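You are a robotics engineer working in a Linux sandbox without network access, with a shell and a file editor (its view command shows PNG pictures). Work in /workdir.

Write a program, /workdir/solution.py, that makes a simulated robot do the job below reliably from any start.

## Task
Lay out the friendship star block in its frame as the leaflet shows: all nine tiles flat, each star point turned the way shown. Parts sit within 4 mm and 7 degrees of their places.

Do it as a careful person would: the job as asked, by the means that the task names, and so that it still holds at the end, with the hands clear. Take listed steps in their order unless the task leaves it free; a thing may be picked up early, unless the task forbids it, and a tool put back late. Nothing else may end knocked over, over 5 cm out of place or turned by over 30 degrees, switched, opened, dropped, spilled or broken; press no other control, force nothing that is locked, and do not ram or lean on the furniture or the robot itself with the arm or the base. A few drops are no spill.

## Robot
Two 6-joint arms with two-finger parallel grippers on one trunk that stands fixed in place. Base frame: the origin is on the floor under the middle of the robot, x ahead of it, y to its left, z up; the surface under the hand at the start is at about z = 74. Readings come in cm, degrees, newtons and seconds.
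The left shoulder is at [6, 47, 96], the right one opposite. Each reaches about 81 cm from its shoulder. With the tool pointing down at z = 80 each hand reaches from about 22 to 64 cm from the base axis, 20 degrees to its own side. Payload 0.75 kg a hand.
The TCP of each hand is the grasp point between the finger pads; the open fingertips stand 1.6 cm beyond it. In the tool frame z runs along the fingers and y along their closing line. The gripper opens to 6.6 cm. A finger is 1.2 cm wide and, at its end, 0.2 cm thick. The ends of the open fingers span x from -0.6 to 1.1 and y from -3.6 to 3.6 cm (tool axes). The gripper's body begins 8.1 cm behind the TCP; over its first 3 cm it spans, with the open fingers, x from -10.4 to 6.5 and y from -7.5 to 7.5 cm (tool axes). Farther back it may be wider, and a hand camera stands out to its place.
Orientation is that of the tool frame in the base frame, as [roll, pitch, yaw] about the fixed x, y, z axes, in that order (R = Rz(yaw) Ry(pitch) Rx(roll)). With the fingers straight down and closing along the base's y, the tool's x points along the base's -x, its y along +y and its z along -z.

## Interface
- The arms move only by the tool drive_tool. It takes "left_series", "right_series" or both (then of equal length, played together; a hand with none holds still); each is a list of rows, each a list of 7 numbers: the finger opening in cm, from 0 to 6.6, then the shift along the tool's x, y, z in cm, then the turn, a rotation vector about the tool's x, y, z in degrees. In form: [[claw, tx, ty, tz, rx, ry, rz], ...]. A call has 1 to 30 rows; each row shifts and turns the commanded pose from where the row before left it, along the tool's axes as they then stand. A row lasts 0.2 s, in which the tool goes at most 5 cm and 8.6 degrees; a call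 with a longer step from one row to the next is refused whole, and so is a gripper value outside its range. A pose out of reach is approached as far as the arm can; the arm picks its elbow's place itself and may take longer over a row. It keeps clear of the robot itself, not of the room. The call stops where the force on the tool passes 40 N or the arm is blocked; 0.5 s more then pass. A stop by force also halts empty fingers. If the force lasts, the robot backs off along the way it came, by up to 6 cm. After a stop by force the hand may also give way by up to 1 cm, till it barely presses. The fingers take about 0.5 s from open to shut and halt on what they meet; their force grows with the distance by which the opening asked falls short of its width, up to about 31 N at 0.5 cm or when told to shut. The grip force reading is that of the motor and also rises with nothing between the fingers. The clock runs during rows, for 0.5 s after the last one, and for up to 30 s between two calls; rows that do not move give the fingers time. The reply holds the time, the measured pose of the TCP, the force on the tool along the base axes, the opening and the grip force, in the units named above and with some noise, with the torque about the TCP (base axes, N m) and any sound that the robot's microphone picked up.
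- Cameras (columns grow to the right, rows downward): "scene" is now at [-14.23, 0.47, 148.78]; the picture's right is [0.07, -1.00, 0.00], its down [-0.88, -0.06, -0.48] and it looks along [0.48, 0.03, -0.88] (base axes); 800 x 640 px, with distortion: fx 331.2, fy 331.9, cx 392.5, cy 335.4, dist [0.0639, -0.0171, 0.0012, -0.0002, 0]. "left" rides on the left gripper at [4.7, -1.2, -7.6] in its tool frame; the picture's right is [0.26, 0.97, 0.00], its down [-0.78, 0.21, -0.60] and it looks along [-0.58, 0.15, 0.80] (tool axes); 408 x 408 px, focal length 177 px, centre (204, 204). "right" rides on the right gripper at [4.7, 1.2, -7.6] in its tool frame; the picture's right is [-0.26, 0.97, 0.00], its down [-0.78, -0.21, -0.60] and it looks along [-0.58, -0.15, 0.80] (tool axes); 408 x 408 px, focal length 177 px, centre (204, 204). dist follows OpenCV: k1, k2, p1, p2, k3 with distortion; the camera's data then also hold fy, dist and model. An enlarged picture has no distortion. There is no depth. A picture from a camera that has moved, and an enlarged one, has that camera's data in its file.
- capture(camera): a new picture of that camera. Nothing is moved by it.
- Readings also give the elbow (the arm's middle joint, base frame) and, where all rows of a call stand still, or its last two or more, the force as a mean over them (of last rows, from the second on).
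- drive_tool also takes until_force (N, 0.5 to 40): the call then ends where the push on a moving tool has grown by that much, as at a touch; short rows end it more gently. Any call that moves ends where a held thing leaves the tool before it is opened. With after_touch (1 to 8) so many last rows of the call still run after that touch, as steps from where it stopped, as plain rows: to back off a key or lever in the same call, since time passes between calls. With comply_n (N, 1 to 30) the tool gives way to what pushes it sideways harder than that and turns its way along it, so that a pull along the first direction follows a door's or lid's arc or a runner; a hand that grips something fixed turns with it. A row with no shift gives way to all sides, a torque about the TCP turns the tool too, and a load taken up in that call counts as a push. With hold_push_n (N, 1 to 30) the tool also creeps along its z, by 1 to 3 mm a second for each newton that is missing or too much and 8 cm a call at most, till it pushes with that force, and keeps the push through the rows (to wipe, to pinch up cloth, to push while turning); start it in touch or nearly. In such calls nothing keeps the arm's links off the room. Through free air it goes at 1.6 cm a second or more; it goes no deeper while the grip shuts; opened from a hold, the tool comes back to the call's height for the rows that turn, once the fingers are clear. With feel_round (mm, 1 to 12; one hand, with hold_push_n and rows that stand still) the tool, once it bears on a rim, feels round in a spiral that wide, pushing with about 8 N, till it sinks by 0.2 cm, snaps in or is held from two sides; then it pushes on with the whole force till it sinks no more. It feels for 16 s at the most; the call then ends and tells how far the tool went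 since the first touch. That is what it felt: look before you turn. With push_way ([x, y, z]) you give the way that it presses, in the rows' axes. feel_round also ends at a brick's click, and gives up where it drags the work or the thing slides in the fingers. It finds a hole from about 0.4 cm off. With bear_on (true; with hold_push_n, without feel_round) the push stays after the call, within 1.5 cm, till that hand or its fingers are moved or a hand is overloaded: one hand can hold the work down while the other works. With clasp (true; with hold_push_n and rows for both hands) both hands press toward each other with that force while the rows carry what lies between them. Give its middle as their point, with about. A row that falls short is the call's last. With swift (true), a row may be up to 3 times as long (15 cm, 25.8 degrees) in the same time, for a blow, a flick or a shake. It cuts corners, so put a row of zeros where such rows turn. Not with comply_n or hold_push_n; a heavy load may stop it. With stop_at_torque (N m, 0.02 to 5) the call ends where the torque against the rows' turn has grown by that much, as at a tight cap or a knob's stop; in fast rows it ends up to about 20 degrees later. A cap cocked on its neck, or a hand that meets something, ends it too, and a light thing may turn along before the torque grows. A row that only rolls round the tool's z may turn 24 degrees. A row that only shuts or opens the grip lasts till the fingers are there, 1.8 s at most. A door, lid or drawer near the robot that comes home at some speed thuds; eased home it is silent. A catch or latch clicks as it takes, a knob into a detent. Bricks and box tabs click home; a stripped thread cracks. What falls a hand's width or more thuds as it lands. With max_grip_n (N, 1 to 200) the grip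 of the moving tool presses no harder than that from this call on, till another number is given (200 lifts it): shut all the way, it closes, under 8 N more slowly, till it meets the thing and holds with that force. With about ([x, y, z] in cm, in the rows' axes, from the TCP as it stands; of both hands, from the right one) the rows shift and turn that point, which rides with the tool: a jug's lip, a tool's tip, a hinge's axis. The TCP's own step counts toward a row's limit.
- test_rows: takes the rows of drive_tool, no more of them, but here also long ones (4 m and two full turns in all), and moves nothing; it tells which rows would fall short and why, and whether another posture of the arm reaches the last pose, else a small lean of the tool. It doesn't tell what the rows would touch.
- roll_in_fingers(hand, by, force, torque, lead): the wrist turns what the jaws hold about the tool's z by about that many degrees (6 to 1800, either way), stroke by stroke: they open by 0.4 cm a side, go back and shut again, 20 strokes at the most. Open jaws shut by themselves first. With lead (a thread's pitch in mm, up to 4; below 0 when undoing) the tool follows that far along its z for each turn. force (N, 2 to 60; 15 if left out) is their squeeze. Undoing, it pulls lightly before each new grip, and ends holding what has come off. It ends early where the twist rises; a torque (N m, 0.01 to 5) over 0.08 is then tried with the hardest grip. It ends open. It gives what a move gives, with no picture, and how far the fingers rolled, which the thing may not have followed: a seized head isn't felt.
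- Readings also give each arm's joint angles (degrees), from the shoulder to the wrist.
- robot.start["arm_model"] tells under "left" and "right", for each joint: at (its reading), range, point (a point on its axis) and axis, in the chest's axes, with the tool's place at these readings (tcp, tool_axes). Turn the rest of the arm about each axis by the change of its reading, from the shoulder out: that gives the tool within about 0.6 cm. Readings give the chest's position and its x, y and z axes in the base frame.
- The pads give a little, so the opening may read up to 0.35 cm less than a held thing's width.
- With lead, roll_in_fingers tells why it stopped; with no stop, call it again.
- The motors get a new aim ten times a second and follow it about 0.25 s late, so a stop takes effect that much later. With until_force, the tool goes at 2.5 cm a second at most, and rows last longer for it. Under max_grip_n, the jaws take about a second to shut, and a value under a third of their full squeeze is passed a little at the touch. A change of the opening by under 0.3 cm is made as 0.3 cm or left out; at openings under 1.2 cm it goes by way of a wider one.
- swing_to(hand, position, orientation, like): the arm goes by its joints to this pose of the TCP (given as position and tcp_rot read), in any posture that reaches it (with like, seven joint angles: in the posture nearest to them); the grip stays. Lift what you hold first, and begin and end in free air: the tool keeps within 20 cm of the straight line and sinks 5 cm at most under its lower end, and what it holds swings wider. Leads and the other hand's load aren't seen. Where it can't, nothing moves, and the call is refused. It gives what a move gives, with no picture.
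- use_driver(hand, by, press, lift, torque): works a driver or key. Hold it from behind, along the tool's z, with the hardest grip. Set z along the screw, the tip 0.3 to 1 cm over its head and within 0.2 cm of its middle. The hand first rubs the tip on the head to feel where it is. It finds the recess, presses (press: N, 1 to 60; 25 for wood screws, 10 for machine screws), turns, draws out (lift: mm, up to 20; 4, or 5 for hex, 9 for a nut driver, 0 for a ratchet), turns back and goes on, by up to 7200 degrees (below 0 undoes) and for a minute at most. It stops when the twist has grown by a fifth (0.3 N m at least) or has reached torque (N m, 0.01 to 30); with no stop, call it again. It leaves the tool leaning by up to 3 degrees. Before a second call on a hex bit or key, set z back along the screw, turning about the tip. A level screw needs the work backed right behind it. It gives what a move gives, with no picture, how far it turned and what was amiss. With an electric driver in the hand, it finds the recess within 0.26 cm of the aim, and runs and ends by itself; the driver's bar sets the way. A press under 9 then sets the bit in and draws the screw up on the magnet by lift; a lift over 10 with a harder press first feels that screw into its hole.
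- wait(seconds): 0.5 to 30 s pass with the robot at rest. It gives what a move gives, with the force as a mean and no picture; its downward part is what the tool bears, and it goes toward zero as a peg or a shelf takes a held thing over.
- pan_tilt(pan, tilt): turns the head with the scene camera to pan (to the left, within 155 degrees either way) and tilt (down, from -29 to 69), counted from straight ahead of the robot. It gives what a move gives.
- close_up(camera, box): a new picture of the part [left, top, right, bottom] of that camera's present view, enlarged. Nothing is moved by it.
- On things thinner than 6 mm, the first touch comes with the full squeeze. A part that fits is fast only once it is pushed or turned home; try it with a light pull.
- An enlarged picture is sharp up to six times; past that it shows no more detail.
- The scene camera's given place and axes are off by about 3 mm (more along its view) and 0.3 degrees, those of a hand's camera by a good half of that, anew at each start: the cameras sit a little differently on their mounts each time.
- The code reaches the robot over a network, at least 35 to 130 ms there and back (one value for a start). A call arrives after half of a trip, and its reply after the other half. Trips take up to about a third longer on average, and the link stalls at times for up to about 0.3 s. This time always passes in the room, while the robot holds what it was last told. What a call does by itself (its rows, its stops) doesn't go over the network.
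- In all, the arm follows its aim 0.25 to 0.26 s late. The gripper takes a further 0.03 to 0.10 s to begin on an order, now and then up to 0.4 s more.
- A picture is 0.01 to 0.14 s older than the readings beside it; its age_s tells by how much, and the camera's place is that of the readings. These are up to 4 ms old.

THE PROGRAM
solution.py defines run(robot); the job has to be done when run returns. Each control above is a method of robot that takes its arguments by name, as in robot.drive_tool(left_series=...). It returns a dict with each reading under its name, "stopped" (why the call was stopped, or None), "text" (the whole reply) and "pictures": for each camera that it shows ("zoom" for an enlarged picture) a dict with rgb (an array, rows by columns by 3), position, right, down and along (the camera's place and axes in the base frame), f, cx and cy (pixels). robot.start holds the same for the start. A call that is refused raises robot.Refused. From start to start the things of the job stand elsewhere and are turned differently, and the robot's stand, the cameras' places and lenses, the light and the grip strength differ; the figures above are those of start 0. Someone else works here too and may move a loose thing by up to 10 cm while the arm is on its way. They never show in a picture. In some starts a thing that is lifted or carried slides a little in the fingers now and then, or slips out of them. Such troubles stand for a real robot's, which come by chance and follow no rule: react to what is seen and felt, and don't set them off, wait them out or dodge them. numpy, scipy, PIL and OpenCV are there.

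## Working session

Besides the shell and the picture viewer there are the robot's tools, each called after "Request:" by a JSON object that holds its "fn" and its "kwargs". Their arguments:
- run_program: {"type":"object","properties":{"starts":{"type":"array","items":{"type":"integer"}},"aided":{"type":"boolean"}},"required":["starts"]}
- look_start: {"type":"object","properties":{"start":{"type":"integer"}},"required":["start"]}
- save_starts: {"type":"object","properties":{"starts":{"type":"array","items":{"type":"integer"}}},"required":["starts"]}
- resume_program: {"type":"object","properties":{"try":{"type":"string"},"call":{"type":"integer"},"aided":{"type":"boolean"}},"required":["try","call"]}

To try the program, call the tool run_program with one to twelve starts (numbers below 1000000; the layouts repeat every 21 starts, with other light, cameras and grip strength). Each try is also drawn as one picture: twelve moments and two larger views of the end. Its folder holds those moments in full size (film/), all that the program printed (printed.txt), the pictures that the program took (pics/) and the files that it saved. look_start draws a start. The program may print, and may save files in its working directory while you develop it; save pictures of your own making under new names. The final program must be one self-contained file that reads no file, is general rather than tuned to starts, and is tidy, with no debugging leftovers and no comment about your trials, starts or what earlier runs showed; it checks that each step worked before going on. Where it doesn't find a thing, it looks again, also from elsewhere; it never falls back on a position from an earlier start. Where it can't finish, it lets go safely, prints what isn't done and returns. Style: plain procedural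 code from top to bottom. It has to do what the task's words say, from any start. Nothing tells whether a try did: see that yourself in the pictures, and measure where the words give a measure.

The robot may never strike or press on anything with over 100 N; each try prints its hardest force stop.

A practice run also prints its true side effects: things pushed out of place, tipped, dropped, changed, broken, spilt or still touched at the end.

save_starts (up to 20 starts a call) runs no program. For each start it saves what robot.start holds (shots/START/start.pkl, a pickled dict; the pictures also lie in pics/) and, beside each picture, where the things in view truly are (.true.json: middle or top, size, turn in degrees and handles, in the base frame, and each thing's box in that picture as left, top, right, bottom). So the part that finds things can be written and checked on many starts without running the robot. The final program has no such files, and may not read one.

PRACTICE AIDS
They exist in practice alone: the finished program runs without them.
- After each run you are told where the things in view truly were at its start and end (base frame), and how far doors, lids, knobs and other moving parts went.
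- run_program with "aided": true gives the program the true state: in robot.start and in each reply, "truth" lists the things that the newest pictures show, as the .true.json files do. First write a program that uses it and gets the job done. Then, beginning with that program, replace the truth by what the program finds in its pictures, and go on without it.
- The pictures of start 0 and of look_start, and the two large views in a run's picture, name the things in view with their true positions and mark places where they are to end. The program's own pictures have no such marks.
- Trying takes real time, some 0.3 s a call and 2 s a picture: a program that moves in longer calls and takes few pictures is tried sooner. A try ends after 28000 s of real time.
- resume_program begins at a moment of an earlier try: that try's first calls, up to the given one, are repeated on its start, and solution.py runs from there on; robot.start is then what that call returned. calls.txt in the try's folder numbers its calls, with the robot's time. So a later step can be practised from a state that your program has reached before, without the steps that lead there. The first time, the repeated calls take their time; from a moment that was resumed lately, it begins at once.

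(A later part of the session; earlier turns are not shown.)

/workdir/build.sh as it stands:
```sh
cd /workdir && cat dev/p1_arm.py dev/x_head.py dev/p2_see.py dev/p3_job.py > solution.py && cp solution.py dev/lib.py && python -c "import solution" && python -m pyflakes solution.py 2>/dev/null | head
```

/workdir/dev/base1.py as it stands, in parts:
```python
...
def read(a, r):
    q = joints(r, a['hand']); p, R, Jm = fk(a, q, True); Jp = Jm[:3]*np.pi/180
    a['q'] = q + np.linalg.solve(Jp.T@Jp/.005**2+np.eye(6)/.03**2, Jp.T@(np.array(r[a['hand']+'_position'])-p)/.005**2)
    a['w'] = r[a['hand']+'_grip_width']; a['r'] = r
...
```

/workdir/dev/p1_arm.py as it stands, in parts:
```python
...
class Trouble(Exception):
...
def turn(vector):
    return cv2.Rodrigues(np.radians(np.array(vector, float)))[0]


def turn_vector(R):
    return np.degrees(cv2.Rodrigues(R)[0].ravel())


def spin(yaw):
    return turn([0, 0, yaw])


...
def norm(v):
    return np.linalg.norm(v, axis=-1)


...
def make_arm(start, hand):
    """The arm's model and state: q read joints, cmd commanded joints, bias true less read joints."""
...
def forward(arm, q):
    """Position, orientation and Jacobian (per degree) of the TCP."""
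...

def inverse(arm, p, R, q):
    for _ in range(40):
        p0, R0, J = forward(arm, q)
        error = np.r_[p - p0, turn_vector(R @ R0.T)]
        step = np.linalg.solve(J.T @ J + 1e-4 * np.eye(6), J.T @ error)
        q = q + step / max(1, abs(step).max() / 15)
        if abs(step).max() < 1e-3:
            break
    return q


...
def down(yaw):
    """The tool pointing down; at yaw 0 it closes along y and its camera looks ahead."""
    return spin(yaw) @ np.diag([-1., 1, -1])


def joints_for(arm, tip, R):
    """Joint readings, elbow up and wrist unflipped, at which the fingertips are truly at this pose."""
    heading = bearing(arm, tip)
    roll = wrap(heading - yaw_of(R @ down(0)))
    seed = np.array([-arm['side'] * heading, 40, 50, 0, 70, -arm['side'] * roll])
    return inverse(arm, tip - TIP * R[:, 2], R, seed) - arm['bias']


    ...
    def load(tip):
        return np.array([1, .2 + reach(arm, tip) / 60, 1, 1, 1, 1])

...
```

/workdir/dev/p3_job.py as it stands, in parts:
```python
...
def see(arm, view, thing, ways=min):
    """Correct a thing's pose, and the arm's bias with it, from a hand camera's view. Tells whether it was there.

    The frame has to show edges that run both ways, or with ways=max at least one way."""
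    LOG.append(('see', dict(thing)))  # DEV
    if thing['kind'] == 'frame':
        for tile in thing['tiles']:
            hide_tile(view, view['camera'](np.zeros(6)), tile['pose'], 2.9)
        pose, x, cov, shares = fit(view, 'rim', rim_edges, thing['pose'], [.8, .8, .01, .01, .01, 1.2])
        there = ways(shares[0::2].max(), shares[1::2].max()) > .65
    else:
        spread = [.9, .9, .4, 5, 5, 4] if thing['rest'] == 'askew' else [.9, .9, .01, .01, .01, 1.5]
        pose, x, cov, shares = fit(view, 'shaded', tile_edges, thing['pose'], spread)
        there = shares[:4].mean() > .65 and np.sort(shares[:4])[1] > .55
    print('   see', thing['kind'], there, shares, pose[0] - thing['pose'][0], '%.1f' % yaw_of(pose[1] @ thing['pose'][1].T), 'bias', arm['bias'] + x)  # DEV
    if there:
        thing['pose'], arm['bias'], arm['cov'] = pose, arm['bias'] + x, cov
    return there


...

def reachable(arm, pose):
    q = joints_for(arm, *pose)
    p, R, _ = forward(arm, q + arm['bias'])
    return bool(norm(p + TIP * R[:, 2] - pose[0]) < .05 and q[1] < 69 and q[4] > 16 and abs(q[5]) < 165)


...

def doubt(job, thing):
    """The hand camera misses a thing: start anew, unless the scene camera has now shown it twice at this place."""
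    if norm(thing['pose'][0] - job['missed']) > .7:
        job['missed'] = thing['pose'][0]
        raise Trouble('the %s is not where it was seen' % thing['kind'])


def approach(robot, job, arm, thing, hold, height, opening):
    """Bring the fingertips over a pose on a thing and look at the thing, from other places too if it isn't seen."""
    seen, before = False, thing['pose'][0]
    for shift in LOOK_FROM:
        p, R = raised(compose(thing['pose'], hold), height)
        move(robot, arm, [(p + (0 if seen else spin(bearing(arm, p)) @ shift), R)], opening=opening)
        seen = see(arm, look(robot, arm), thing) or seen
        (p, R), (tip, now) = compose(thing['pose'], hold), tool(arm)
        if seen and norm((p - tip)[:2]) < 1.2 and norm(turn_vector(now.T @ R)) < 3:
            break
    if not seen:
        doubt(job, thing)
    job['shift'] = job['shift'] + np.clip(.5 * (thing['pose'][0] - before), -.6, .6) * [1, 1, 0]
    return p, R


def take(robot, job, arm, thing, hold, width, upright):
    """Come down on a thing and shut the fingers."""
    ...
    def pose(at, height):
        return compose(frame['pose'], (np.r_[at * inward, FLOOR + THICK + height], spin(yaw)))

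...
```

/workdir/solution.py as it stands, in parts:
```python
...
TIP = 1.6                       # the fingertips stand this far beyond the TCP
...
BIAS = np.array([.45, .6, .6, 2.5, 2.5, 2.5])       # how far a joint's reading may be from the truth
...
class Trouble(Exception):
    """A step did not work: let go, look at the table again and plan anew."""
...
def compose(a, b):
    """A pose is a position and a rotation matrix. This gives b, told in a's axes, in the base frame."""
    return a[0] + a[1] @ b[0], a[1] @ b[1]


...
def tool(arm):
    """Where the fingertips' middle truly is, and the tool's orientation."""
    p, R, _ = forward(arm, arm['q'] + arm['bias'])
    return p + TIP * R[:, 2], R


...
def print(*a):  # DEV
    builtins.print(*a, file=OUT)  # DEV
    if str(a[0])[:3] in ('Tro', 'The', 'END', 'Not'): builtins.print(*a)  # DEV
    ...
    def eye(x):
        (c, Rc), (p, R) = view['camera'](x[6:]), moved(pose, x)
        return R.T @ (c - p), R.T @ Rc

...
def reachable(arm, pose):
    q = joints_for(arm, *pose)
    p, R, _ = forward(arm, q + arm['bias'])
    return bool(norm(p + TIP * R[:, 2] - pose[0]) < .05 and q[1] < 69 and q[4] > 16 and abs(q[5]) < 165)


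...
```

```bash
cd /workdir && sed -n '421,$p' dev/p3_job.py; cat dev/x_head.py
```

```text
            continue
        preferred = job['arm'] if spot is None and reach(job['arm'], p) < REACH else None
        for arm in sorted(job['arms'], key=lambda a: reach(a, p) - 8 * (a is preferred)):
            options = grips(arm, job, tile, tile_handles(), FIRM, STYLES)
            goal = spot if tile is wanted and spot is not None else free_spot(job, tile, [arm], frames)
            if options and goal is not None:
                print('shift', arm['hand'], tile['kind'], tile['pose'][0], 'to', goal, 'cost %.1f' % options[0][0], tile is wanted)  # DEV
                pick(robot, job, arm, tile, options[0][1], .25)
                return set_down(robot, job, arm, goal)
    raise Trouble('a %s tile cannot be gripped' % wanted['kind'])


def pull_frame(robot, job, arm, path):
    """Pinch the frame's rim and slide it along the path."""
    frame = frame_of(job)
    for _, hold in grips(arm, job, frame, rim_handles(), .68, STYLES[:-3]):
        if all(reachable(arm, compose(pose, hold)) for pose in path):
            break
    else:
        raise Trouble("the frame's rim cannot be gripped")
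    print('pull', job['frame'][0], path[-1][0], hold[0])  # DEV
    stood, job['untouched'] = job['frame'][0] - job['shift'], []
    take(robot, job, arm, frame, hold, OUTER - INNER, .18)
    if job['home'] is None:
        job['home'] = stood
    move(robot, arm, [compose(path[-1], relative(frame['pose'], tool(arm)))], .7)
    release(robot, arm, arm['width'] + 1.5)


def push(robot, job, arm, start, way, opening, upright):
    """Lower the fingertips, side by side, at a point, and move them along a way; both are in the frame's axes."""
    frame = frame_of(job)
    outward = spin(bearing(arm, frame['pose'][0] + frame['pose'][1] @ start) - job['yaw'])
    for lean in range(0, 30, 4):
        R = turn(outward @ [0, -lean, 0]) @ down(np.degrees(np.arctan2(way[1], way[0])))
        tip = start + UP * np.sin(np.radians(lean)) * (1 + opening / 3)
        if all(reachable(arm, compose(frame['pose'], (p, R))) for p in (tip, tip + way)):
            break
    else:
        raise Trouble('the place to push at is out of reach')
    lower(robot, arm, approach(robot, job, arm, frame, (tip, R), 6, opening), .5, upright)
    move(robot, arm, [compose(frame['pose'], (tip + way, R))], .4)
    print('   pushed', local(frame['pose'], tool(arm)[0]) - tip - way)  # DEV
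    tip = local(frame['pose'], tool(arm)[0]) - .8 * way / norm(way)
    move(robot, arm, [compose(frame['pose'], (tip + up * UP, R)) for up in (.3, 6)], 1)


def push_frame_back(robot, job, arm):
    """Push the frame at the middle of one side toward where it stood."""
    way = local(job['frame'], job['home'] + job['shift'])
    axis = 1 if abs(way[1]) > 2 else 0
    ahead = np.eye(3)[axis] * np.sign(way[axis])
    job['untouched'] = []
    print('push back', way, axis)  # DEV
    push(robot, job, arm, .6 * UP - ahead * (OUTER + 1.8), ahead * (min(abs(way[axis]), 11) + 2.3), OPEN, .3)


def nudge_for(job, tile, slot):
    """Where and how to push a tile that lies beside its slot or rides on the rim, or None if it lies otherwise."""
    p, R = relative(job['frame'], tile['pose'])
    if tile['rest'] == 'floor' and belongs(job['frame'], tile, slot, 4):
        way = slot['at'] - p
        axis = abs(way[:2]).argmax()
        ahead = np.eye(3)[axis] * np.sign(way[axis])
        return at_height(p - ahead * (TILE / 2 + 1.7), RIM + .2), ahead * (abs(way[axis]) + 1.4)
    axis = np.argmax(-R[:2, 2] * np.sign(p[:2]) * (abs(p[:2]) > PACKED - .6))
    ahead = -np.eye(3)[axis] * np.sign(p[axis])
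    if R[:, 2] @ ahead > .04 and PACKED - .6 < abs(p[axis]) < PACKED + 2.5 and abs(wrap(yaw_of(R), 90)) < 12:
        return at_height(p - ahead * (TILE / 2 + 1.7), RIM + .35), ahead * (abs(p[axis]) - PACKED + 2.1)


# ---------------------------------------------------------------- laying the block

def make_slots(arm, twist):
    """The nine places in the leaflet's order, far row first, each row from the arm's side on."""
    return [dict(index=np.array([i, j]), at=TILE * np.array([1 - i, (1 - j) * arm['side'], 0]),
                 kind=KINDS[(i != 1) + (j != 1)],
                 yaw=90 * round(np.arctan2((1 - j) * arm['side'], 1 - i) / np.pi * 2) + 135 * twist - 45)
            for i in range(3) for j in range(3)]


def belongs(frame, tile, slot, within):
    p, R = relative(frame, tile['pose'])
    return (tile['kind'] == slot['kind'] and abs(p - slot['at'])[:2].max() < within
            and abs(wrap(yaw_of(R) - slot['yaw'], 360 if slot['kind'] == 'point' else 90)) < 12)


def choose_grip(arm, job, tile, slot):
    """A shallow grip from straight above and the tile's yaw in the frame, such that the wrist reaches both."""
    options = []
    for cost, hold in grips(arm, job, tile, tile_handles()[::3], DEPTH, STYLES[:1]):
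        for yaw in [slot['yaw']] if slot['kind'] == 'point' else range(0, 360, 90):
            there = compose(compose(job['frame'], (slot['at'] + 3 * UP, spin(yaw))), hold)
            if reachable(arm, there):
                options.append((cost + abs(wrap(yaw_of(there[1] @ down(0)) - job['yaw'])) / 90, hold, yaw))
    return min(options, key=lambda option: option[0])[1:] if options else None


def lay(robot, job, arm, tile, slot, slots, hold, yaw):
    """Lay a tile: come down clear of its neighbours, slide it against them just over the rim, and let it in.

    Places here count toward the far side and toward the arm's side; heights are those over the frame's floor."""
    inward = np.array([1, arm['side']])
    snug = PACKED - TILE * slot['index']
    aim = snug + np.array([-.35, .1, .35])[slot['index']]
    high, low = np.minimum(aim + .55 * (slot['index'] == 0), snug), np.full(2, -np.inf)
    closing, hemmed = abs(spin(yaw) @ hold[1])[:2, 1].argmax(), False
    for other in slots:
        apart = other['index'] - slot['index']
        if other['tile'] is not None and abs(apart).max() == 1:
            at = local(job['frame'], other['tile']['pose'][0])[:2] * inward
            high = np.where(apart == -1, np.minimum(high, at - TILE), high)
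            low = np.where((apart == 1) & (apart[::-1] == 0), at + TILE, low)
            hemmed |= apart[1 - closing] == 0
    entry = np.maximum(high - .6, (high + low) / 2)
    frame = frame_of(job)

    def pose(at, height):
        return compose(frame['pose'], (np.r_[at * inward, FLOOR + THICK + height], spin(yaw)))

    def check(ways):
        view = look(robot, arm)
        return see_held(arm, view), see(arm, view, frame, ways)

    print('lay', slot['index'], tile['kind'], tile['pose'][0], 'entry', entry - snug, hemmed)  # DEV
    pick(robot, job, arm, tile, hold, .16)
    frame['tiles'] = job['untouched']
    dev_drop(robot, job, arm, slot, slots)  # DEV
    seen = np.zeros(2, bool)
    for at, height in (np.minimum(entry, [0, .7 * entry[1]]), 5.5), (.6 * entry, 5.5), ([-4, 0], 7), ([0, 0], 7):
        carry(robot, arm, route(job, arm, pose(at, height)))
        seen |= check(min)
        if seen.all():
            break
    if not seen[1]:
        doubt(job, frame)
    dev_ride(robot, job, arm, slot, pose, snug, entry)  # DEV
    for attempt in range(3):
        depth = -arm['held'][0][2]
        clear = max(depth + .25, .92)
        carry(robot, arm, [pose(entry, 3.8)], 1.5)
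        lower(robot, arm, holding(arm, pose(entry, clear + .1)), .35, .22)
        carry(robot, arm, [pose(aim, clear), pose(aim, depth + .12 if hemmed else max(depth - .7, 0))], .25)
        check(max)
        p = local(frame['pose'], compose(tool(arm), arm['held'])[0])
        off = p[:2] * inward - snug
        print('   slid', off, 'height %.2f depth %.2f' % (p[2] - FLOOR - THICK, depth), 'tilt', turn_vector(relative(pose(aim, 0), compose(tool(arm), arm['held']))[1]))  # DEV
        short, over = off < np.where(slot['index'] == 2, -.4, -.8), (off > .1) & (slot['index'] == 0)
        if not (short | over).any():
            return release(robot, arm, TILE + .6)
        aim = aim + .25 * short - .25 * over
        carry(robot, arm, [pose(entry, clear + .3)], .5)
    raise Trouble('the tile does not slide into its place')


def next_step(robot, job):
    """Do the one thing that the table calls for. Returns True when nothing is left to do."""
    frame, tiles = job['frame'], job['tiles']
    if not any(t['rest'] == 'floor' for t in tiles) or job['arm'] is None:
        job['arm'] = min(job['arms'], key=lambda a: reach(a, frame[0]))
    arm = job['arm']
    slots = make_slots(arm, job['twist'])
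    for slot in slots:
        slot['tile'] = next((t for t in tiles if t['rest'] == 'floor' and belongs(frame, t, slot, 1.6)), None)
    empty = [slot for slot in slots if slot['tile'] is None]
    loose = [t for t in tiles if all(t is not slot['tile'] for slot in slots)]
    job['laid'] = 9 - len(empty)
    if not empty:
        if job['home'] is None or norm(frame[0] - job['home'] - job['shift']) < 3:
            return True
        return push_frame_back(robot, job, arm)
    for tile in loose:
        nudge = nudge_for(job, tile, empty[0])
        if nudge and job['nudges'] < 3:
            job['nudges'] += 1
            print('nudge', *nudge)  # DEV
            return push(robot, job, arm, *nudge, 2.5, .18)
    job['nudges'] = 0
    if not workable(arm, frame, 1.2):
        path, blocking = frame_path(job, arm)
        if blocking:
            return shift_tile(robot, job, blocking[0], path)
        return pull_frame(robot, job, arm, path)
    for tile in sorted(loose, key=lambda t: -t['pose'][0][2]):
        if tile['rest'] != 'table' or min(reach(a, tile['pose'][0]) for a in job['arms']) > REACH:
            return shift_tile(robot, job, tile, [frame])
    fitting = sorted((t for t in loose if t['kind'] == empty[0]['kind']), key=lambda t: reach(arm, t['pose'][0]))
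    near = [t for t in fitting if reach(arm, t['pose'][0]) <= REACH]
    for tile in reversed(near):
        choice = choose_grip(arm, job, tile, empty[0])
        if choice:
            return lay(robot, job, arm, tile, empty[0], slots, *choice)
    if near:
        return shift_tile(robot, job, near[0], [frame])
    spot = free_spot(job, fitting[0], job['arms'], [frame])
    if spot is not None:
        return shift_tile(robot, job, fitting[0], [frame], spot)
    handover = np.array([28, -4 * arm['side'], TABLE]), np.eye(3)
    blocking = min((t for t in loose if t is not fitting[0]), key=lambda t: norm(t['pose'][0] - handover[0]))
    return shift_tile(robot, job, blocking, [frame, handover])


def let_go(robot, job, arm):
    """After a trouble: put a held tile on a free spot, or else open the fingers, and lift the hand."""
    if arm['held'] is not None and abs(arm['width'] - TILE) < .45:
        spot = free_spot(job, dict(pose=compose(tool(arm), arm['held'])), [arm], [job['frame']])
        set_down(robot, job, arm, arm['taken_at'] if spot is None else spot)
    elif tool(arm)[0][2] < CARRY or arm['held'] is not None:
        release(robot, arm, min(arm['width'] + 1, OPEN))


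def run(robot):
    job = dict(arms=[make_arm(robot.start, hand) for hand in ('left', 'right')], arm=None, twist=None, home=None,
               yaw=0, shift=np.zeros(3), missed=np.zeros(3), untouched=[], laid=0, nudges=0)
    done, troubles = False, 0
    for _ in range(STEPS):
        try:
            for arm in job['arms']:
                let_go(robot, job, arm)
                park(robot, arm)
            job['twist'] = job['twist'] or read_leaflet(robot, job)
            survey(robot, job)
            done = next_step(robot, job)
        except (Trouble, robot.Refused) as trouble:
            print('Trouble:', trouble)
            troubles += 1
        if done or troubles > TROUBLES:
            break
    for arm in job['arms']:
        try:
            let_go(robot, job, arm)
            park(robot, arm)
        except (Trouble, robot.Refused) as trouble:
            print('The %s hand is not parked: %s' % (arm['hand'], trouble))
    if done:
        print('The block is laid: all nine tiles lie flat in the frame as the leaflet shows.')
    elif job['laid'] == 9:
        print('Not done: the block is laid, but the frame is not back where it stood.')
    else:
        print('Not done: %d of the nine tiles are not in their places.' % (9 - job['laid']))
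    dev_end(robot, job)  # DEV
import pickle, builtins, io  # DEV
LOG = []  # DEV
OUT = io.StringIO()  # DEV
np.set_printoptions(precision=2, suppress=True, linewidth=200)  # DEV
def print(*a):  # DEV
    builtins.print(*a, file=OUT)  # DEV
    if str(a[0])[:3] in ('Tro', 'The', 'END', 'Not'): builtins.print(*a)  # DEV
def dev_survey(robot, job):  # DEV
    f = job['frame']  # DEV
    print('survey', job['shift'][:2], f[0][:2], '%.1f' % yaw_of(f[1]), len(job['tiles']), ' | '.join('%s %s %.2f %.2f y%.1f t%.1f%s' % (str(t['kind'])[:2], t['rest'][0], *local(f, t['pose'][0])[:2], wrap(yaw_of(f[1].T @ t['pose'][1]), 90), t['dbg'][2], ' s%.2f %.2f' % (t['dbg'][0], t['dbg'][1].min()) if t['dbg'][0] < .93 or t['dbg'][1].min() < .7 else '') for t in sorted(job['tiles'], key=lambda t: (-round(local(f, t['pose'][0])[0] / 5), local(f, t['pose'][0])[1])) if t['rest'] != 'table'))  # DEV
    open('log.txt', 'w').write(OUT.getvalue())  # DEV
def dev_end(robot, job):  # DEV
    print('END laid', job['laid'])  # DEV
    open('log.txt', 'w').write(OUT.getvalue())  # DEV
    for e in LOG:  # DEV
        for p in e:  # DEV
            if isinstance(p, dict) and 'rgb' in p and p['rgb'].ndim == 3: p['rgb'] = cv2.imencode('.jpg', p['rgb'], [1, 97, cv2.IMWRITE_JPEG_SAMPLING_FACTOR, cv2.IMWRITE_JPEG_SAMPLING_FACTOR_444])[1]  # DEV
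    pickle.dump(LOG, open('log.pkl', 'wb'))  # DEV
DROPS = False  # DEV
DONE = set()  # DEV
def dev_drop(robot, job, arm, slot, slots):  # DEV
    key = tuple(slot['index'])  # DEV
    if not DROPS or key in DONE: return  # DEV
    DONE.add(key)  # DEV
    rng = np.random.default_rng(int(abs(job['frame'][0][0]) * 1000))  # DEV
    near = [t for t in job['untouched'] if reach(arm, t['pose'][0]) < 54 and (t['rest'] == 'floor' or key[0] == 0)]  # DEV
    if not near: return  # DEV
    p = near[rng.integers(len(near))]['pose'][0] + np.r_[rng.uniform(-3.5, 3.5, 2), 0]  # DEV
    R = compose(tool(arm), arm['held'])[1]  # DEV
    pose = at_height(p, CARRY + 1), spin(rng.uniform(-25, 25)) @ R  # DEV
    if not reachable(arm, holding(arm, pose)): return  # DEV
    carry(robot, arm, [pose])  # DEV
    grip(robot, arm, OPEN)  # DEV
    tr = robot.capture(camera='scene').get('truth')  # DEV
    tr = tr['things'] if isinstance(tr, dict) else tr  # DEV
    t = min([t for t in tr if 'tile' in t['name']], key=lambda t: norm(np.array(t['centre']) - at_height(p, 79)))  # DEV
    print('DROP', key, p, t['centre'], t['yaw'] % 90, t['tilt'], 'shift', job['shift'])  # DEV
    raise Trouble('test drop')  # DEV
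RIDES = False  # DEV
TRIED = {}  # DEV
def dev_ride(robot, job, arm, slot, pose, snug, entry):  # DEV
    key = tuple(slot['index'])  # DEV
    if not RIDES or key == (2, 2) or key in TRIED: return  # DEV
    TRIED[key] = 1  # DEV
    rng = np.random.default_rng(int(abs(job['frame'][0][0]) * 1000))  # DEV
    at = entry - rng.uniform(0, 1.2, 2) * rng.integers(0, 2, 2)  # DEV
    h = rng.uniform(1.8, 5)  # DEV
    if RIDES == 2:  # DEV
        at = snug - np.array([.4 if key[0] < 2 else .1, .4 if key[1] < 2 else .1]); at[1 if key[1] < 2 and (key[0] == 2 or rng.random() < .6) else 0] -= rng.uniform(1.5, 3); h = 1.9  # DEV
    p, R = pose(at, h)  # DEV
    carry(robot, arm, [(p, spin(rng.uniform(-6, 6)) @ R)], 1.5)  # DEV
    grip(robot, arm, OPEN)  # DEV
    print('RIDE', key, at - snug, h)  # DEV
    raise Trouble('test')  # DEV
```

```bash
cd /workdir && cp -r dev dev_bak6 2>/dev/null; python - <<'E'
import re
p='dev/p1_arm.py'; s=open(p).read()
s=s.replace("""def inverse(arm, p, R, q):
    for _ in range(40):
        p0, R0, J = forward(arm, q)
        error = np.r_[p - p0, turn_vector(R @ R0.T)]
        step = np.linalg.solve(J.T @ J + 1e-4 * np.eye(6), J.T @ error)
""","""def inverse(arm, p, R, q):
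    \"\"\"The joints near q that give the TCP this pose, or come nearest to it.\"\"\"
    for _ in range(40):
        p0, R0, J = forward(arm, q)
        error = np.r_[p - p0, turn_vector(R @ R0.T)]
        step = np.linalg.solve(J.T @ J + (1e-5 + .005 * norm(error)) * np.eye(6), J.T @ error)
""")
open(p,'w').write(s)
E
cp solution.py dev/oldlib.py; sh build.sh; cat > dev/t40.py <<'E'
import sys, pickle; sys.path.insert(0,'dev')
import numpy as np, lib as N, oldlib as O
st=pickle.load(open('shots/0/start.pkl','rb'))
rng=np.random.default_rng(1)
for hand in 'left','right':
    arm=N.make_arm(st,hand)
    same=diff=0; eo=[];en=[]; dis=0
    for i in range(1500):
        r=rng.uniform(25,80); b=rng.uniform(-70,30)*arm['side']
        tip=np.r_[arm['shoulder']+r*np.array([np.cos(np.radians(b)),np.sin(np.radians(b))]), rng.uniform(75,86)]
        lean=rng.choice([0,0,10,20,30,42,46])
        R=N.spin(b+rng.uniform(-20,20))@N.turn([0,-lean,0])@N.down(rng.uniform(-160,160) if lean==0 else 0)
        ro,rn=O.reachable(arm,(tip,R)),N.reachable(arm,(tip,R))
        qo,qn=O.joints_for(arm,tip,R),N.joints_for(arm,tip,R)
        if ro!=rn: dis+=1; print('differ',ro,rn,r,lean,qo,qn)
        if ro:
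            if abs(qo-qn).max()<.02: same+=1
            else: diff+=1; print(qo,qn)
        else:
            def err(q):
                p,Rq,_=N.forward(arm,q); return N.norm(p+N.TIP*Rq[:,2]-tip), (p+N.TIP*Rq[:,2]-tip)[2]
            if err(qn)[0]<3: eo.append(err(qo)); en.append(err(qn))
    eo,en=np.array(eo),np.array(en)
    print(hand,same,diff,dis,len(eo),'old',np.percentile(eo[:,0],[50,90,100]),eo[:,1].min(),'new',np.percentile(en[:,0],[50,90,100]),en[:,1].min())
E
python dev/t40.py
```

```text
differ True False 39.95481689713661 42 [ -35.72   16.85  140.24  142.     21.6  -159.05] [-35.71  16.85 140.22 -38.03 -21.57  20.99]
[ -35.72   16.85  140.24  142.     21.6  -159.05] [-35.71  16.85 140.22 -38.03 -21.57  20.99]
differ True False 48.99275545146751 46 [  -6.83   29.38  123.2  -153.07   19.88  163.09] [ -6.84  29.37 123.19  26.91 -19.85 -16.91]
[  -6.83   29.38  123.2  -153.07   19.88  163.09] [ -6.84  29.37 123.19  26.91 -19.85 -16.91]
differ True False 33.92181200331232 46 [ -19.03    0.85  154.96  151.87   23.28 -164.46] [-19.02   0.84 154.94 -28.15 -23.24  15.58]
[ -19.03    0.85  154.96  151.87   23.28 -164.46] [-19.02   0.84 154.94 -28.15 -23.24  15.58]
differ True False 32.5989140055013 42 [ -14.69    0.17  154.72  134.08   20.62 -152.92] [ -13.5   -10.33  151.57   86.61   13.32 -102.84]
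[ -14.69    0.17  154.72  134.08   20.62 -152.92] [ -13.5   -10.33  151.57   86.61   13.32 -102.84]
differ True False 25.534139923247942 46 [  54.18  -18.85  169.16 -120.72   23.56  143.63] [ 30.6  -36.53 169.59 -37.3    2.51  40.72]
[  54.18  -18.85  169.16 -120.72   23.56  143.63] [ 30.6  -36.53 169.59 -37.3    2.51  40.72]
differ True False 41.83083244881152 46 [  60.07   10.91  138.68  140.09   18.46 -153.19] [ 60.09  10.91 138.66 -39.95 -18.42  26.86]
[  60.07   10.91  138.68  140.09   18.46 -153.19] [ 60.09  10.91 138.66 -39.95 -18.42  26.86]
differ True False 41.79217065132509 46 [  14.32   20.88  138.45 -148.16   27.2   164.94] [ 14.31  20.87 138.43  31.83 -27.16 -15.07]
[  14.32   20.88  138.45 -148.16   27.2   164.94] [ 14.31  20.87 138.43  31.83 -27.16 -15.07]
differ True False 36.428159443501386 42 [  27.71   10.86  147.92 -149.77   22.32  164.14] [ 27.68  10.86 147.9   30.21 -22.29 -15.86]
[  27.71   10.86  147.92 -149.77   22.32  164.14] [ 27.68  10.86 147.9   30.21 -22.29 -15.86]
differ True False 35.092225527831715 42 [  38.02    3.37  149.93  134.42   18.88 -151.37] [ 40.51  -6.13 145.88  78.98  11.04 -92.52]
[  38.02    3.37  149.93  134.42   18.88 -151.37] [ 40.51  -6.13 145.88  78.98  11.04 -92.52]
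differ True False 30.007973435020396 42 [  73.16   -0.98  160.13 -141.87   23.66  160.76] [ 73.12  -0.99 160.12  38.1  -23.62 -19.24]
[  73.16   -0.98  160.13 -141.87   23.66  160.76] [ 73.12  -0.99 160.12  38.1  -23.62 -19.24]
differ True False 38.624402987136946 46 [   2.63   16.57  144.51 -142.33   29.66  163.95] [  2.61  16.56 144.5   37.66 -29.62 -16.05]
[   2.63   16.57  144.51 -142.33   29.66  163.95] [  2.61  16.56 144.5   37.66 -29.62 -16.05]
differ True False 45.78266123022473 42 [  45.48   25.31  128.4  -156.35   16.59  164.55] [ 45.47  25.31 128.39  23.63 -16.55 -15.45]
[  45.48   25.31  128.4  -156.35   16.59  164.55] [ 45.47  25.31 128.39  23.63 -16.55 -15.45]
differ True False 38.120734387801875 46 [  -2.06    4.75  146.56  151.1    18.79 -161.22] [ -2.05   4.74 146.54 -28.93 -18.75  18.82]
[  -2.06    4.75  146.56  151.1    18.79 -161.22] [ -2.05   4.74 146.54 -28.93 -18.75  18.82]
differ True False 52.56455061037232 46 [  35.72   33.81  114.39 -139.19   17.1   151.33] [ 34.26  32.07 104.8  -78.1    9.23  88.21]
[  35.72   33.81  114.39 -139.19   17.1   151.33] [ 34.26  32.07 104.8  -78.1    9.23  88.21]
differ True False 47.22425552515345 46 [  -4.36   22.55  127.06 -138.47   18.75  152.15] [ -4.37  22.55 127.05  41.51 -18.72 -27.85]
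[  -4.36   22.55  127.06 -138.47   18.75  152.15] [ -4.37  22.55 127.05  41.51 -18.72 -27.85]
differ True False 26.214134129228693 46 [   0.75   -4.5   168.52  134.01   33.58 -164.06] [  0.78  -4.52 168.5  -46.   -33.54  15.98]
[   0.75   -4.5   168.52  134.01   33.58 -164.06] [  0.78  -4.52 168.5  -46.   -33.54  15.98]
differ True False 26.430454044407185 46 [  77.27   -7.1   168.21 -133.58   31.08  160.92] [ 77.22  -7.11 168.2   46.38 -31.04 -19.09]
[  77.27   -7.1   168.21 -133.58   31.08  160.92] [ 77.22  -7.11 168.2   46.38 -31.04 -19.09]
differ True False 33.76832725798667 42 [  22.01    4.72  153.28 -150.41   21.47  163.89] [ 21.98   4.71 153.26  29.57 -21.44 -16.11]
[  22.01    4.72  153.28 -150.41   21.47  163.89] [ 21.98   4.71 153.26  29.57 -21.44 -16.11]
differ True False 33.51349665357583 42 [  -2.04    1.52  153.35 -141.36   19.42  156.58] [ -2.07   1.51 153.33  38.61 -19.38 -23.41]
[  -2.04    1.52  153.35 -141.36   19.42  156.58] [ -2.07   1.51 153.33  38.61 -19.38 -23.41]
differ True False 47.196256668799634 42 [  19.14   28.1   125.13  156.64   16.06 -164.55] [ 19.14  28.1  125.11 -23.4  -16.03  15.49]
[  19.14   28.1   125.13  156.64   16.06 -164.55] [ 19.14  28.1  125.11 -23.4  -16.03  15.49]
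differ True False 27.947590166154654 42 [ -38.55    0.11  163.7   138.73   28.54 -164.09] [-38.53   0.1  163.69 -41.29 -28.5   15.95]
[ -38.55    0.11  163.7   138.73   28.54 -164.09] [-38.53   0.1  163.69 -41.29 -28.5   15.95]
differ True False 30.321664844378347 46 [ -10.03   -6.28  161.41  143.01   23.75 -159.44] [-10.01  -6.29 161.39 -37.01 -23.71  20.6 ]
[ -10.03   -6.28  161.41  143.01   23.75 -159.44] [-10.01  -6.29 161.39 -37.01 -23.71  20.6 ]
differ True False 42.46357619523467 42 [  59.21   18.09  135.14  138.92   18.06 -153.78] [ 59.22  18.08 135.13 -41.11 -18.03  26.27]
[  59.21   18.09  135.14  138.92   18.06 -153.78] [ 59.22  18.08 135.13 -41.11 -18.03  26.27]
differ True False 39.945037128253404 42 [  34.78   12.46  140.57 -140.88   17.56  154.61] [ 34.76  12.45 140.55  39.1  -17.52 -25.39]
[  34.78   12.46  140.57 -140.88   17.56  154.61] [ 34.76  12.45 140.55  39.1  -17.52 -25.39]
differ True False 34.065942065421375 46 [  35.59    7.9   153.69 -140.06   30.47  163.58] [ 35.56   7.89 153.68  39.91 -30.43 -16.43]
[  35.59    7.9   153.69 -140.06   30.47  163.58] [ 35.56   7.89 153.68  39.91 -30.43 -16.43]
differ True False 52.13941736265964 46 [  52.39   33.83  115.78  151.7    16.97 -160.56] [ 52.39  33.83 115.76 -28.34 -16.94  19.48]
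[  52.39   33.83  115.78  151.7    16.97 -160.56] [ 52.39  33.83 115.76 -28.34 -16.94  19.48]
differ True False 40.36240735371767 46 [  35.9    12.71  141.77  144.42   22.89 -159.64] [ 35.91  12.71 141.75 -35.61 -22.86  20.4 ]
[  35.9    12.71  141.77  144.42   22.89 -159.64] [ 35.91  12.71 141.75 -35.61 -22.86  20.4 ]
differ True False 44.09477081283467 42 [  66.12   22.33  131.93 -149.04   17.83  160.44] [ 66.1   22.33 131.92  30.94 -17.79 -19.56]
[  66.12   22.33  131.93 -149.04   17.83  160.44] [ 66.1   22.33 131.92  30.94 -17.79 -19.56]
left 763 28 28 449 old [0.   2.01 3.6 ] -0.5313888499514121 new [0.   1.62 2.95] -0.43791127059989776
differ True False 38.172210642113036 42 [  54.89   14.57  144.32 -149.83   22.42  164.24] [ 54.85  14.57 144.3   30.14 -22.38 -15.76]
[  54.89   14.57  144.32 -149.83   22.42  164.24] [ 54.85  14.57 144.3   30.14 -22.38 -15.76]
differ True False 50.75860516447227 46 [   3.51   35.48  118.27  152.56   21.13 -163.58] [  3.51  35.47 118.25 -27.48 -21.08  16.46]
[   3.51   35.48  118.27  152.56   21.13 -163.58] [  3.51  35.47 118.25 -27.48 -21.08  16.46]
differ True False 45.860218453899506 42 [   5.9    28.99  127.15  144.42   20.29 -159.43] [  5.91  28.98 127.12 -35.62 -20.25  20.62]
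[   5.9    28.99  127.15  144.42   20.29 -159.43] [  5.91  28.98 127.12 -35.62 -20.25  20.62]
differ True False 44.46980678051157 46 [  -1.8    16.11  133.82  156.45   16.85 -163.88] [ -1.8   16.11 133.79 -23.6  -16.8   16.17]
[  -1.8    16.11  133.82  156.45   16.85 -163.88] [ -1.8   16.11 133.79 -23.6  -16.8   16.17]
differ True False 47.33203221517164 46 [  52.94   25.93  126.73 -144.87   20.95  158.38] [ 52.91  25.92 126.71  35.11 -20.92 -21.62]
[  52.94   25.93  126.73 -144.87   20.95  158.38] [ 52.91  25.92 126.71  35.11 -20.92 -21.62]
differ True False 35.92769563319895 42 [  -6.3     8.54  148.97 -149.73   21.06  163.19] [ -6.34   8.53 148.96  30.24 -21.02 -16.81]
[  -6.3     8.54  148.97 -149.73   21.06  163.19] [ -6.34   8.53 148.96  30.24 -21.02 -16.81]
differ True False 29.469163458054886 46 [ -27.61   -6.72  162.3   131.69   26.24 -154.61] [-27.58  -6.73 162.27 -48.33 -26.19  25.44]
[ -27.61   -6.72  162.3   131.69   26.24 -154.61] [-27.58  -6.73 162.27 -48.33 -26.19  25.44]
differ True False 40.57524611548634 46 [  69.96   19.49  140.77 -145.81   28.39  164.64] [ 69.93  19.48 140.76  34.17 -28.36 -15.36]
[  69.96   19.49  140.77 -145.81   28.39  164.64] [ 69.93  19.48 140.76  34.17 -28.36 -15.36]
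differ True False 41.73465012487159 42 [  41.72   14.8   136.86  139.15   16.34 -152.38] [ 41.73  14.8  136.83 -40.9  -16.3   27.69]
[  41.72   14.8   136.86  139.15   16.34 -152.38] [ 41.73  14.8  136.83 -40.9  -16.3   27.69]
differ True False 27.615541119827775 46 [  -8.05  -17.59  165.64  131.2    18.4  -146.42] [ -8.02 -17.6  165.61 -48.83 -18.35  33.64]
[  -8.05  -17.59  165.64  131.2    18.4  -146.42] [ -8.02 -17.6  165.61 -48.83 -18.35  33.64]
differ True False 45.065267659944425 46 [  15.     17.62  132.22 -146.51   17.8   157.26] [ 14.97  17.62 132.2   33.47 -17.76 -22.73]
[  15.     17.62  132.22 -146.51   17.8   157.26] [ 14.97  17.62 132.2   33.47 -17.76 -22.73]
differ True False 43.80573048432532 46 [  17.34   14.79  135.24 -157.64   16.85  164.62] [ 17.32  14.78 135.22  22.33 -16.8  -15.37]
[  17.34   14.79  135.24 -157.64   16.85  164.62] [ 17.32  14.78 135.22  22.33 -16.8  -15.37]
differ True False 47.92593702364812 46 [ -30.97   32.11  124.43  147.33   24.55 -162.65] [-30.97  32.1  124.41 -32.71 -24.51  17.39]
[ -30.97   32.11  124.43  147.33   24.55 -162.65] [-30.97  32.1  124.41 -32.71 -24.51  17.39]
differ True False 41.76136799958633 42 [  61.96   21.49  136.68 -150.41   21.65  164.01] [ 61.93  21.48 136.67  29.57 -21.61 -15.99]
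[  61.96   21.49  136.68 -150.41   21.65  164.01] [ 61.93  21.48 136.67  29.57 -21.61 -15.99]
differ True False 44.563091389039535 46 [   0.47   19.39  133.05 -145.13   20.7   158.36] [  0.44  19.38 133.04  34.85 -20.66 -21.64]
[   0.47   19.39  133.05 -145.13   20.7   158.36] [  0.44  19.38 133.04  34.85 -20.66 -21.64]
differ True False 25.541428121294874 42 [  -7.05  -16.82  167.97  129.83   17.37 -146.39] [ -7.02 -16.83 167.94 -50.19 -17.32  33.68]
[  -7.05  -16.82  167.97  129.83   17.37 -146.39] [ -7.02 -16.83 167.94 -50.19 -17.32  33.68]
[  40.13   -5.98  156.23 -126.49   17.04  143.31] [  40.16   -6.03  156.22 -126.26   17.01  143.1 ]
differ True False 38.34363152234565 46 [ -15.18    3.44  146.07 -154.     16.63  161.93] [-15.21   3.43 146.05  25.96 -16.59 -18.06]
[ -15.18    3.44  146.07 -154.     16.63  161.93] [-15.21   3.43 146.05  25.96 -16.59 -18.06]
differ True False 34.570291276857674 42 [  37.77    5.3   151.14 -139.4    21.32  157.06] [ 37.73   5.29 151.13  40.56 -21.28 -22.94]
[  37.77    5.3   151.14 -139.4    21.32  157.06] [ 37.73   5.29 151.13  40.56 -21.28 -22.94]
differ True False 27.154435453674207 46 [  83.29   -4.95  166.58 -131.86   31.85  160.89] [ 53.55 -31.8  168.47 -35.87  -1.17  38.22]
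[  83.29   -4.95  166.58 -131.86   31.85  160.89] [ 53.55 -31.8  168.47 -35.87  -1.17  38.22]
differ True False 38.81990167317093 42 [ -25.9    10.22  142.81  139.56   17.75 -153.95] [-25.89  10.22 142.78 -40.48 -17.7   26.12]
[ -25.9    10.22  142.81  139.56   17.75 -153.95] [-25.89  10.22 142.78 -40.48 -17.7   26.12]
differ True False 26.810128222850558 46 [  14.51  -11.98  167.6  -133.76   25.85  155.44] [ 14.43 -12.   167.59  46.16 -25.8  -24.55]
[  14.51  -11.98  167.6  -133.76   25.85  155.44] [ 14.43 -12.   167.59  46.16 -25.8  -24.55]
differ True False 48.899228771267516 46 [  -3.36   26.    123.86 -152.65   17.12  161.23] [ -3.39  25.99 123.84  27.33 -17.08 -18.77]
[  -3.36   26.    123.86 -152.65   17.12  161.23] [ -3.39  25.99 123.84  27.33 -17.08 -18.77]
differ True False 47.27823191563098 46 [ -25.34   29.09  126.14  143.46   23.78 -159.74] [-25.34  29.08 126.11 -36.58 -23.73  20.31]
[ -25.34   29.09  126.14  143.46   23.78 -159.74] [-25.34  29.08 126.11 -36.58 -23.73  20.31]
differ True False 48.24407705370137 46 [  45.91   26.04  124.94  145.76   19.09 -157.73] [ 45.92  26.04 124.91 -34.28 -19.05  22.32]
[  45.91   26.04  124.94  145.76   19.09 -157.73] [ 45.92  26.04 124.91 -34.28 -19.05  22.32]
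differ True False 32.90083968761258 42 [  -4.46    3.7   154.67 -144.54   22.53  161.3 ] [ -4.5    3.69 154.66  35.42 -22.49 -18.7 ]
[  -4.46    3.7   154.67 -144.54   22.53  161.3 ] [ -4.5    3.69 154.66  35.42 -22.49 -18.7 ]
differ True False 42.00980054587762 46 [   5.47   15.82  138.07 -140.21   22.94  156.88] [  5.44  15.81 138.06  39.77 -22.91 -23.11]
[   5.47   15.82  138.07 -140.21   22.94  156.88] [  5.44  15.81 138.06  39.77 -22.91 -23.11]
differ True False 36.48646475399485 42 [  17.37   13.15  147.09  141.14   24.83 -161.55] [ 17.38  13.15 147.06 -38.89 -24.78  18.5 ]
[  17.37   13.15  147.09  141.14   24.83 -161.55] [ 17.38  13.15 147.06 -38.89 -24.78  18.5 ]
differ True False 31.725497368172114 42 [ -36.8     5.33  156.68  142.39   26.36 -163.68] [-36.79   5.32 156.65 -37.64 -26.32  16.37]
[ -36.8     5.33  156.68  142.39   26.36 -163.68] [-36.79   5.32 156.65 -37.64 -26.32  16.37]
right 780 29 28 427 old [0.   2.15 3.61] -0.5900688945194474 new [0.   1.85 2.96] -0.4997744976704297
```

```bash
cd /workdir && python - <<'E'
p='dev/p3_job.py'; s=open(p).read()
def rep(a,b,n=1):
    global s
    assert s.count(a)==n,(a,s.count(a))
    s=s.replace(a,b)
rep("""        there = shares[:4].mean() > .65 and np.sort(shares[:4])[1] > .55
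""","""        there = shares[:4].mean() > .65 and np.sort(shares[:4])[1] > .55 and norm(pose[0] - thing['pose'][0]) < 2.5
""")
rep("""def reachable(arm, pose):
    q = joints_for(arm, *pose)
    p, R, _ = forward(arm, q + arm['bias'])
    return bool(norm(p + TIP * R[:, 2] - pose[0]) < .05 and q[1] < 69 and q[4] > 16 and abs(q[5]) < 165)
""","""def reachable(arm, pose, slack=0):
    \"\"\"Whether the fingertips reach a pose with the joints well within their limits, or so many degrees nearer.\"\"\"
    q = joints_for(arm, *pose)
    p, R, _ = forward(arm, q + arm['bias'])
    return bool(norm(p + TIP * R[:, 2] - pose[0]) < .05 and max(q[1] - 69, 16 - q[4], abs(q[5]) - 165) < slack)
""")
rep("""def doubt(job, thing):
    \"\"\"The hand camera misses a thing: start anew, unless the scene camera has now shown it twice at this place.\"\"\"
    if norm(thing['pose'][0] - job['missed']) > .7:
        job['missed'] = thing['pose'][0]
""","""def doubt(job, arm, thing):
    \"\"\"The hand camera misses a thing: start anew, unless the scene camera has now shown it twice at this place.\"\"\"
    if norm(thing['pose'][0] - job['missed']) > .7:
        job['missed'], arm['cov'] = thing['pose'][0], np.diag(BIAS) ** 2
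""")
rep("""        (p, R), (tip, now) = compose(thing['pose'], hold), tool(arm)
        if seen and norm((p - tip)[:2]) < 1.2 and norm(turn_vector(now.T @ R)) < 3:
            break
    if not seen:
        doubt(job, thing)
""","""        (p, R), (tip, now) = compose(thing['pose'], hold), tool(arm)
        if seen and norm((p - tip)[:2]) < 1.2 and norm(turn_vector(now.T @ R)) < 3 or not reachable(arm, (p, R), 12):
            break
    if not seen:
        doubt(job, arm, thing)
""")
rep("""    job['shift'] = job['shift'] + np.clip(.5 * (thing['pose'][0] - before), -.6, .6) * [1, 1, 0]
    return p, R
""","""    job['shift'] = job['shift'] + np.clip(.5 * (thing['pose'][0] - before), -.6, .6) * [1, 1, 0]
    if not reachable(arm, (p, R), 12):
        raise Trouble('the %s lies farther off than it seemed' % thing['kind'])
    return p, R
""")
rep("        doubt(job, frame)\n","        doubt(job, arm, frame)\n")
open(p,'w').write(s)
E
sh build.sh; grep -n "^RIDES\|^DROPS" solution.py; ls; ls runs 2>/dev/null | tail -3
```

```text
275:DROPS = False  # DEV
295:RIDES = False  # DEV
build.sh
dev
dev_bak6
pics
runs
shots
solution.py
start0
tmp
v.png
020_start11
020_start16
020_start2
```

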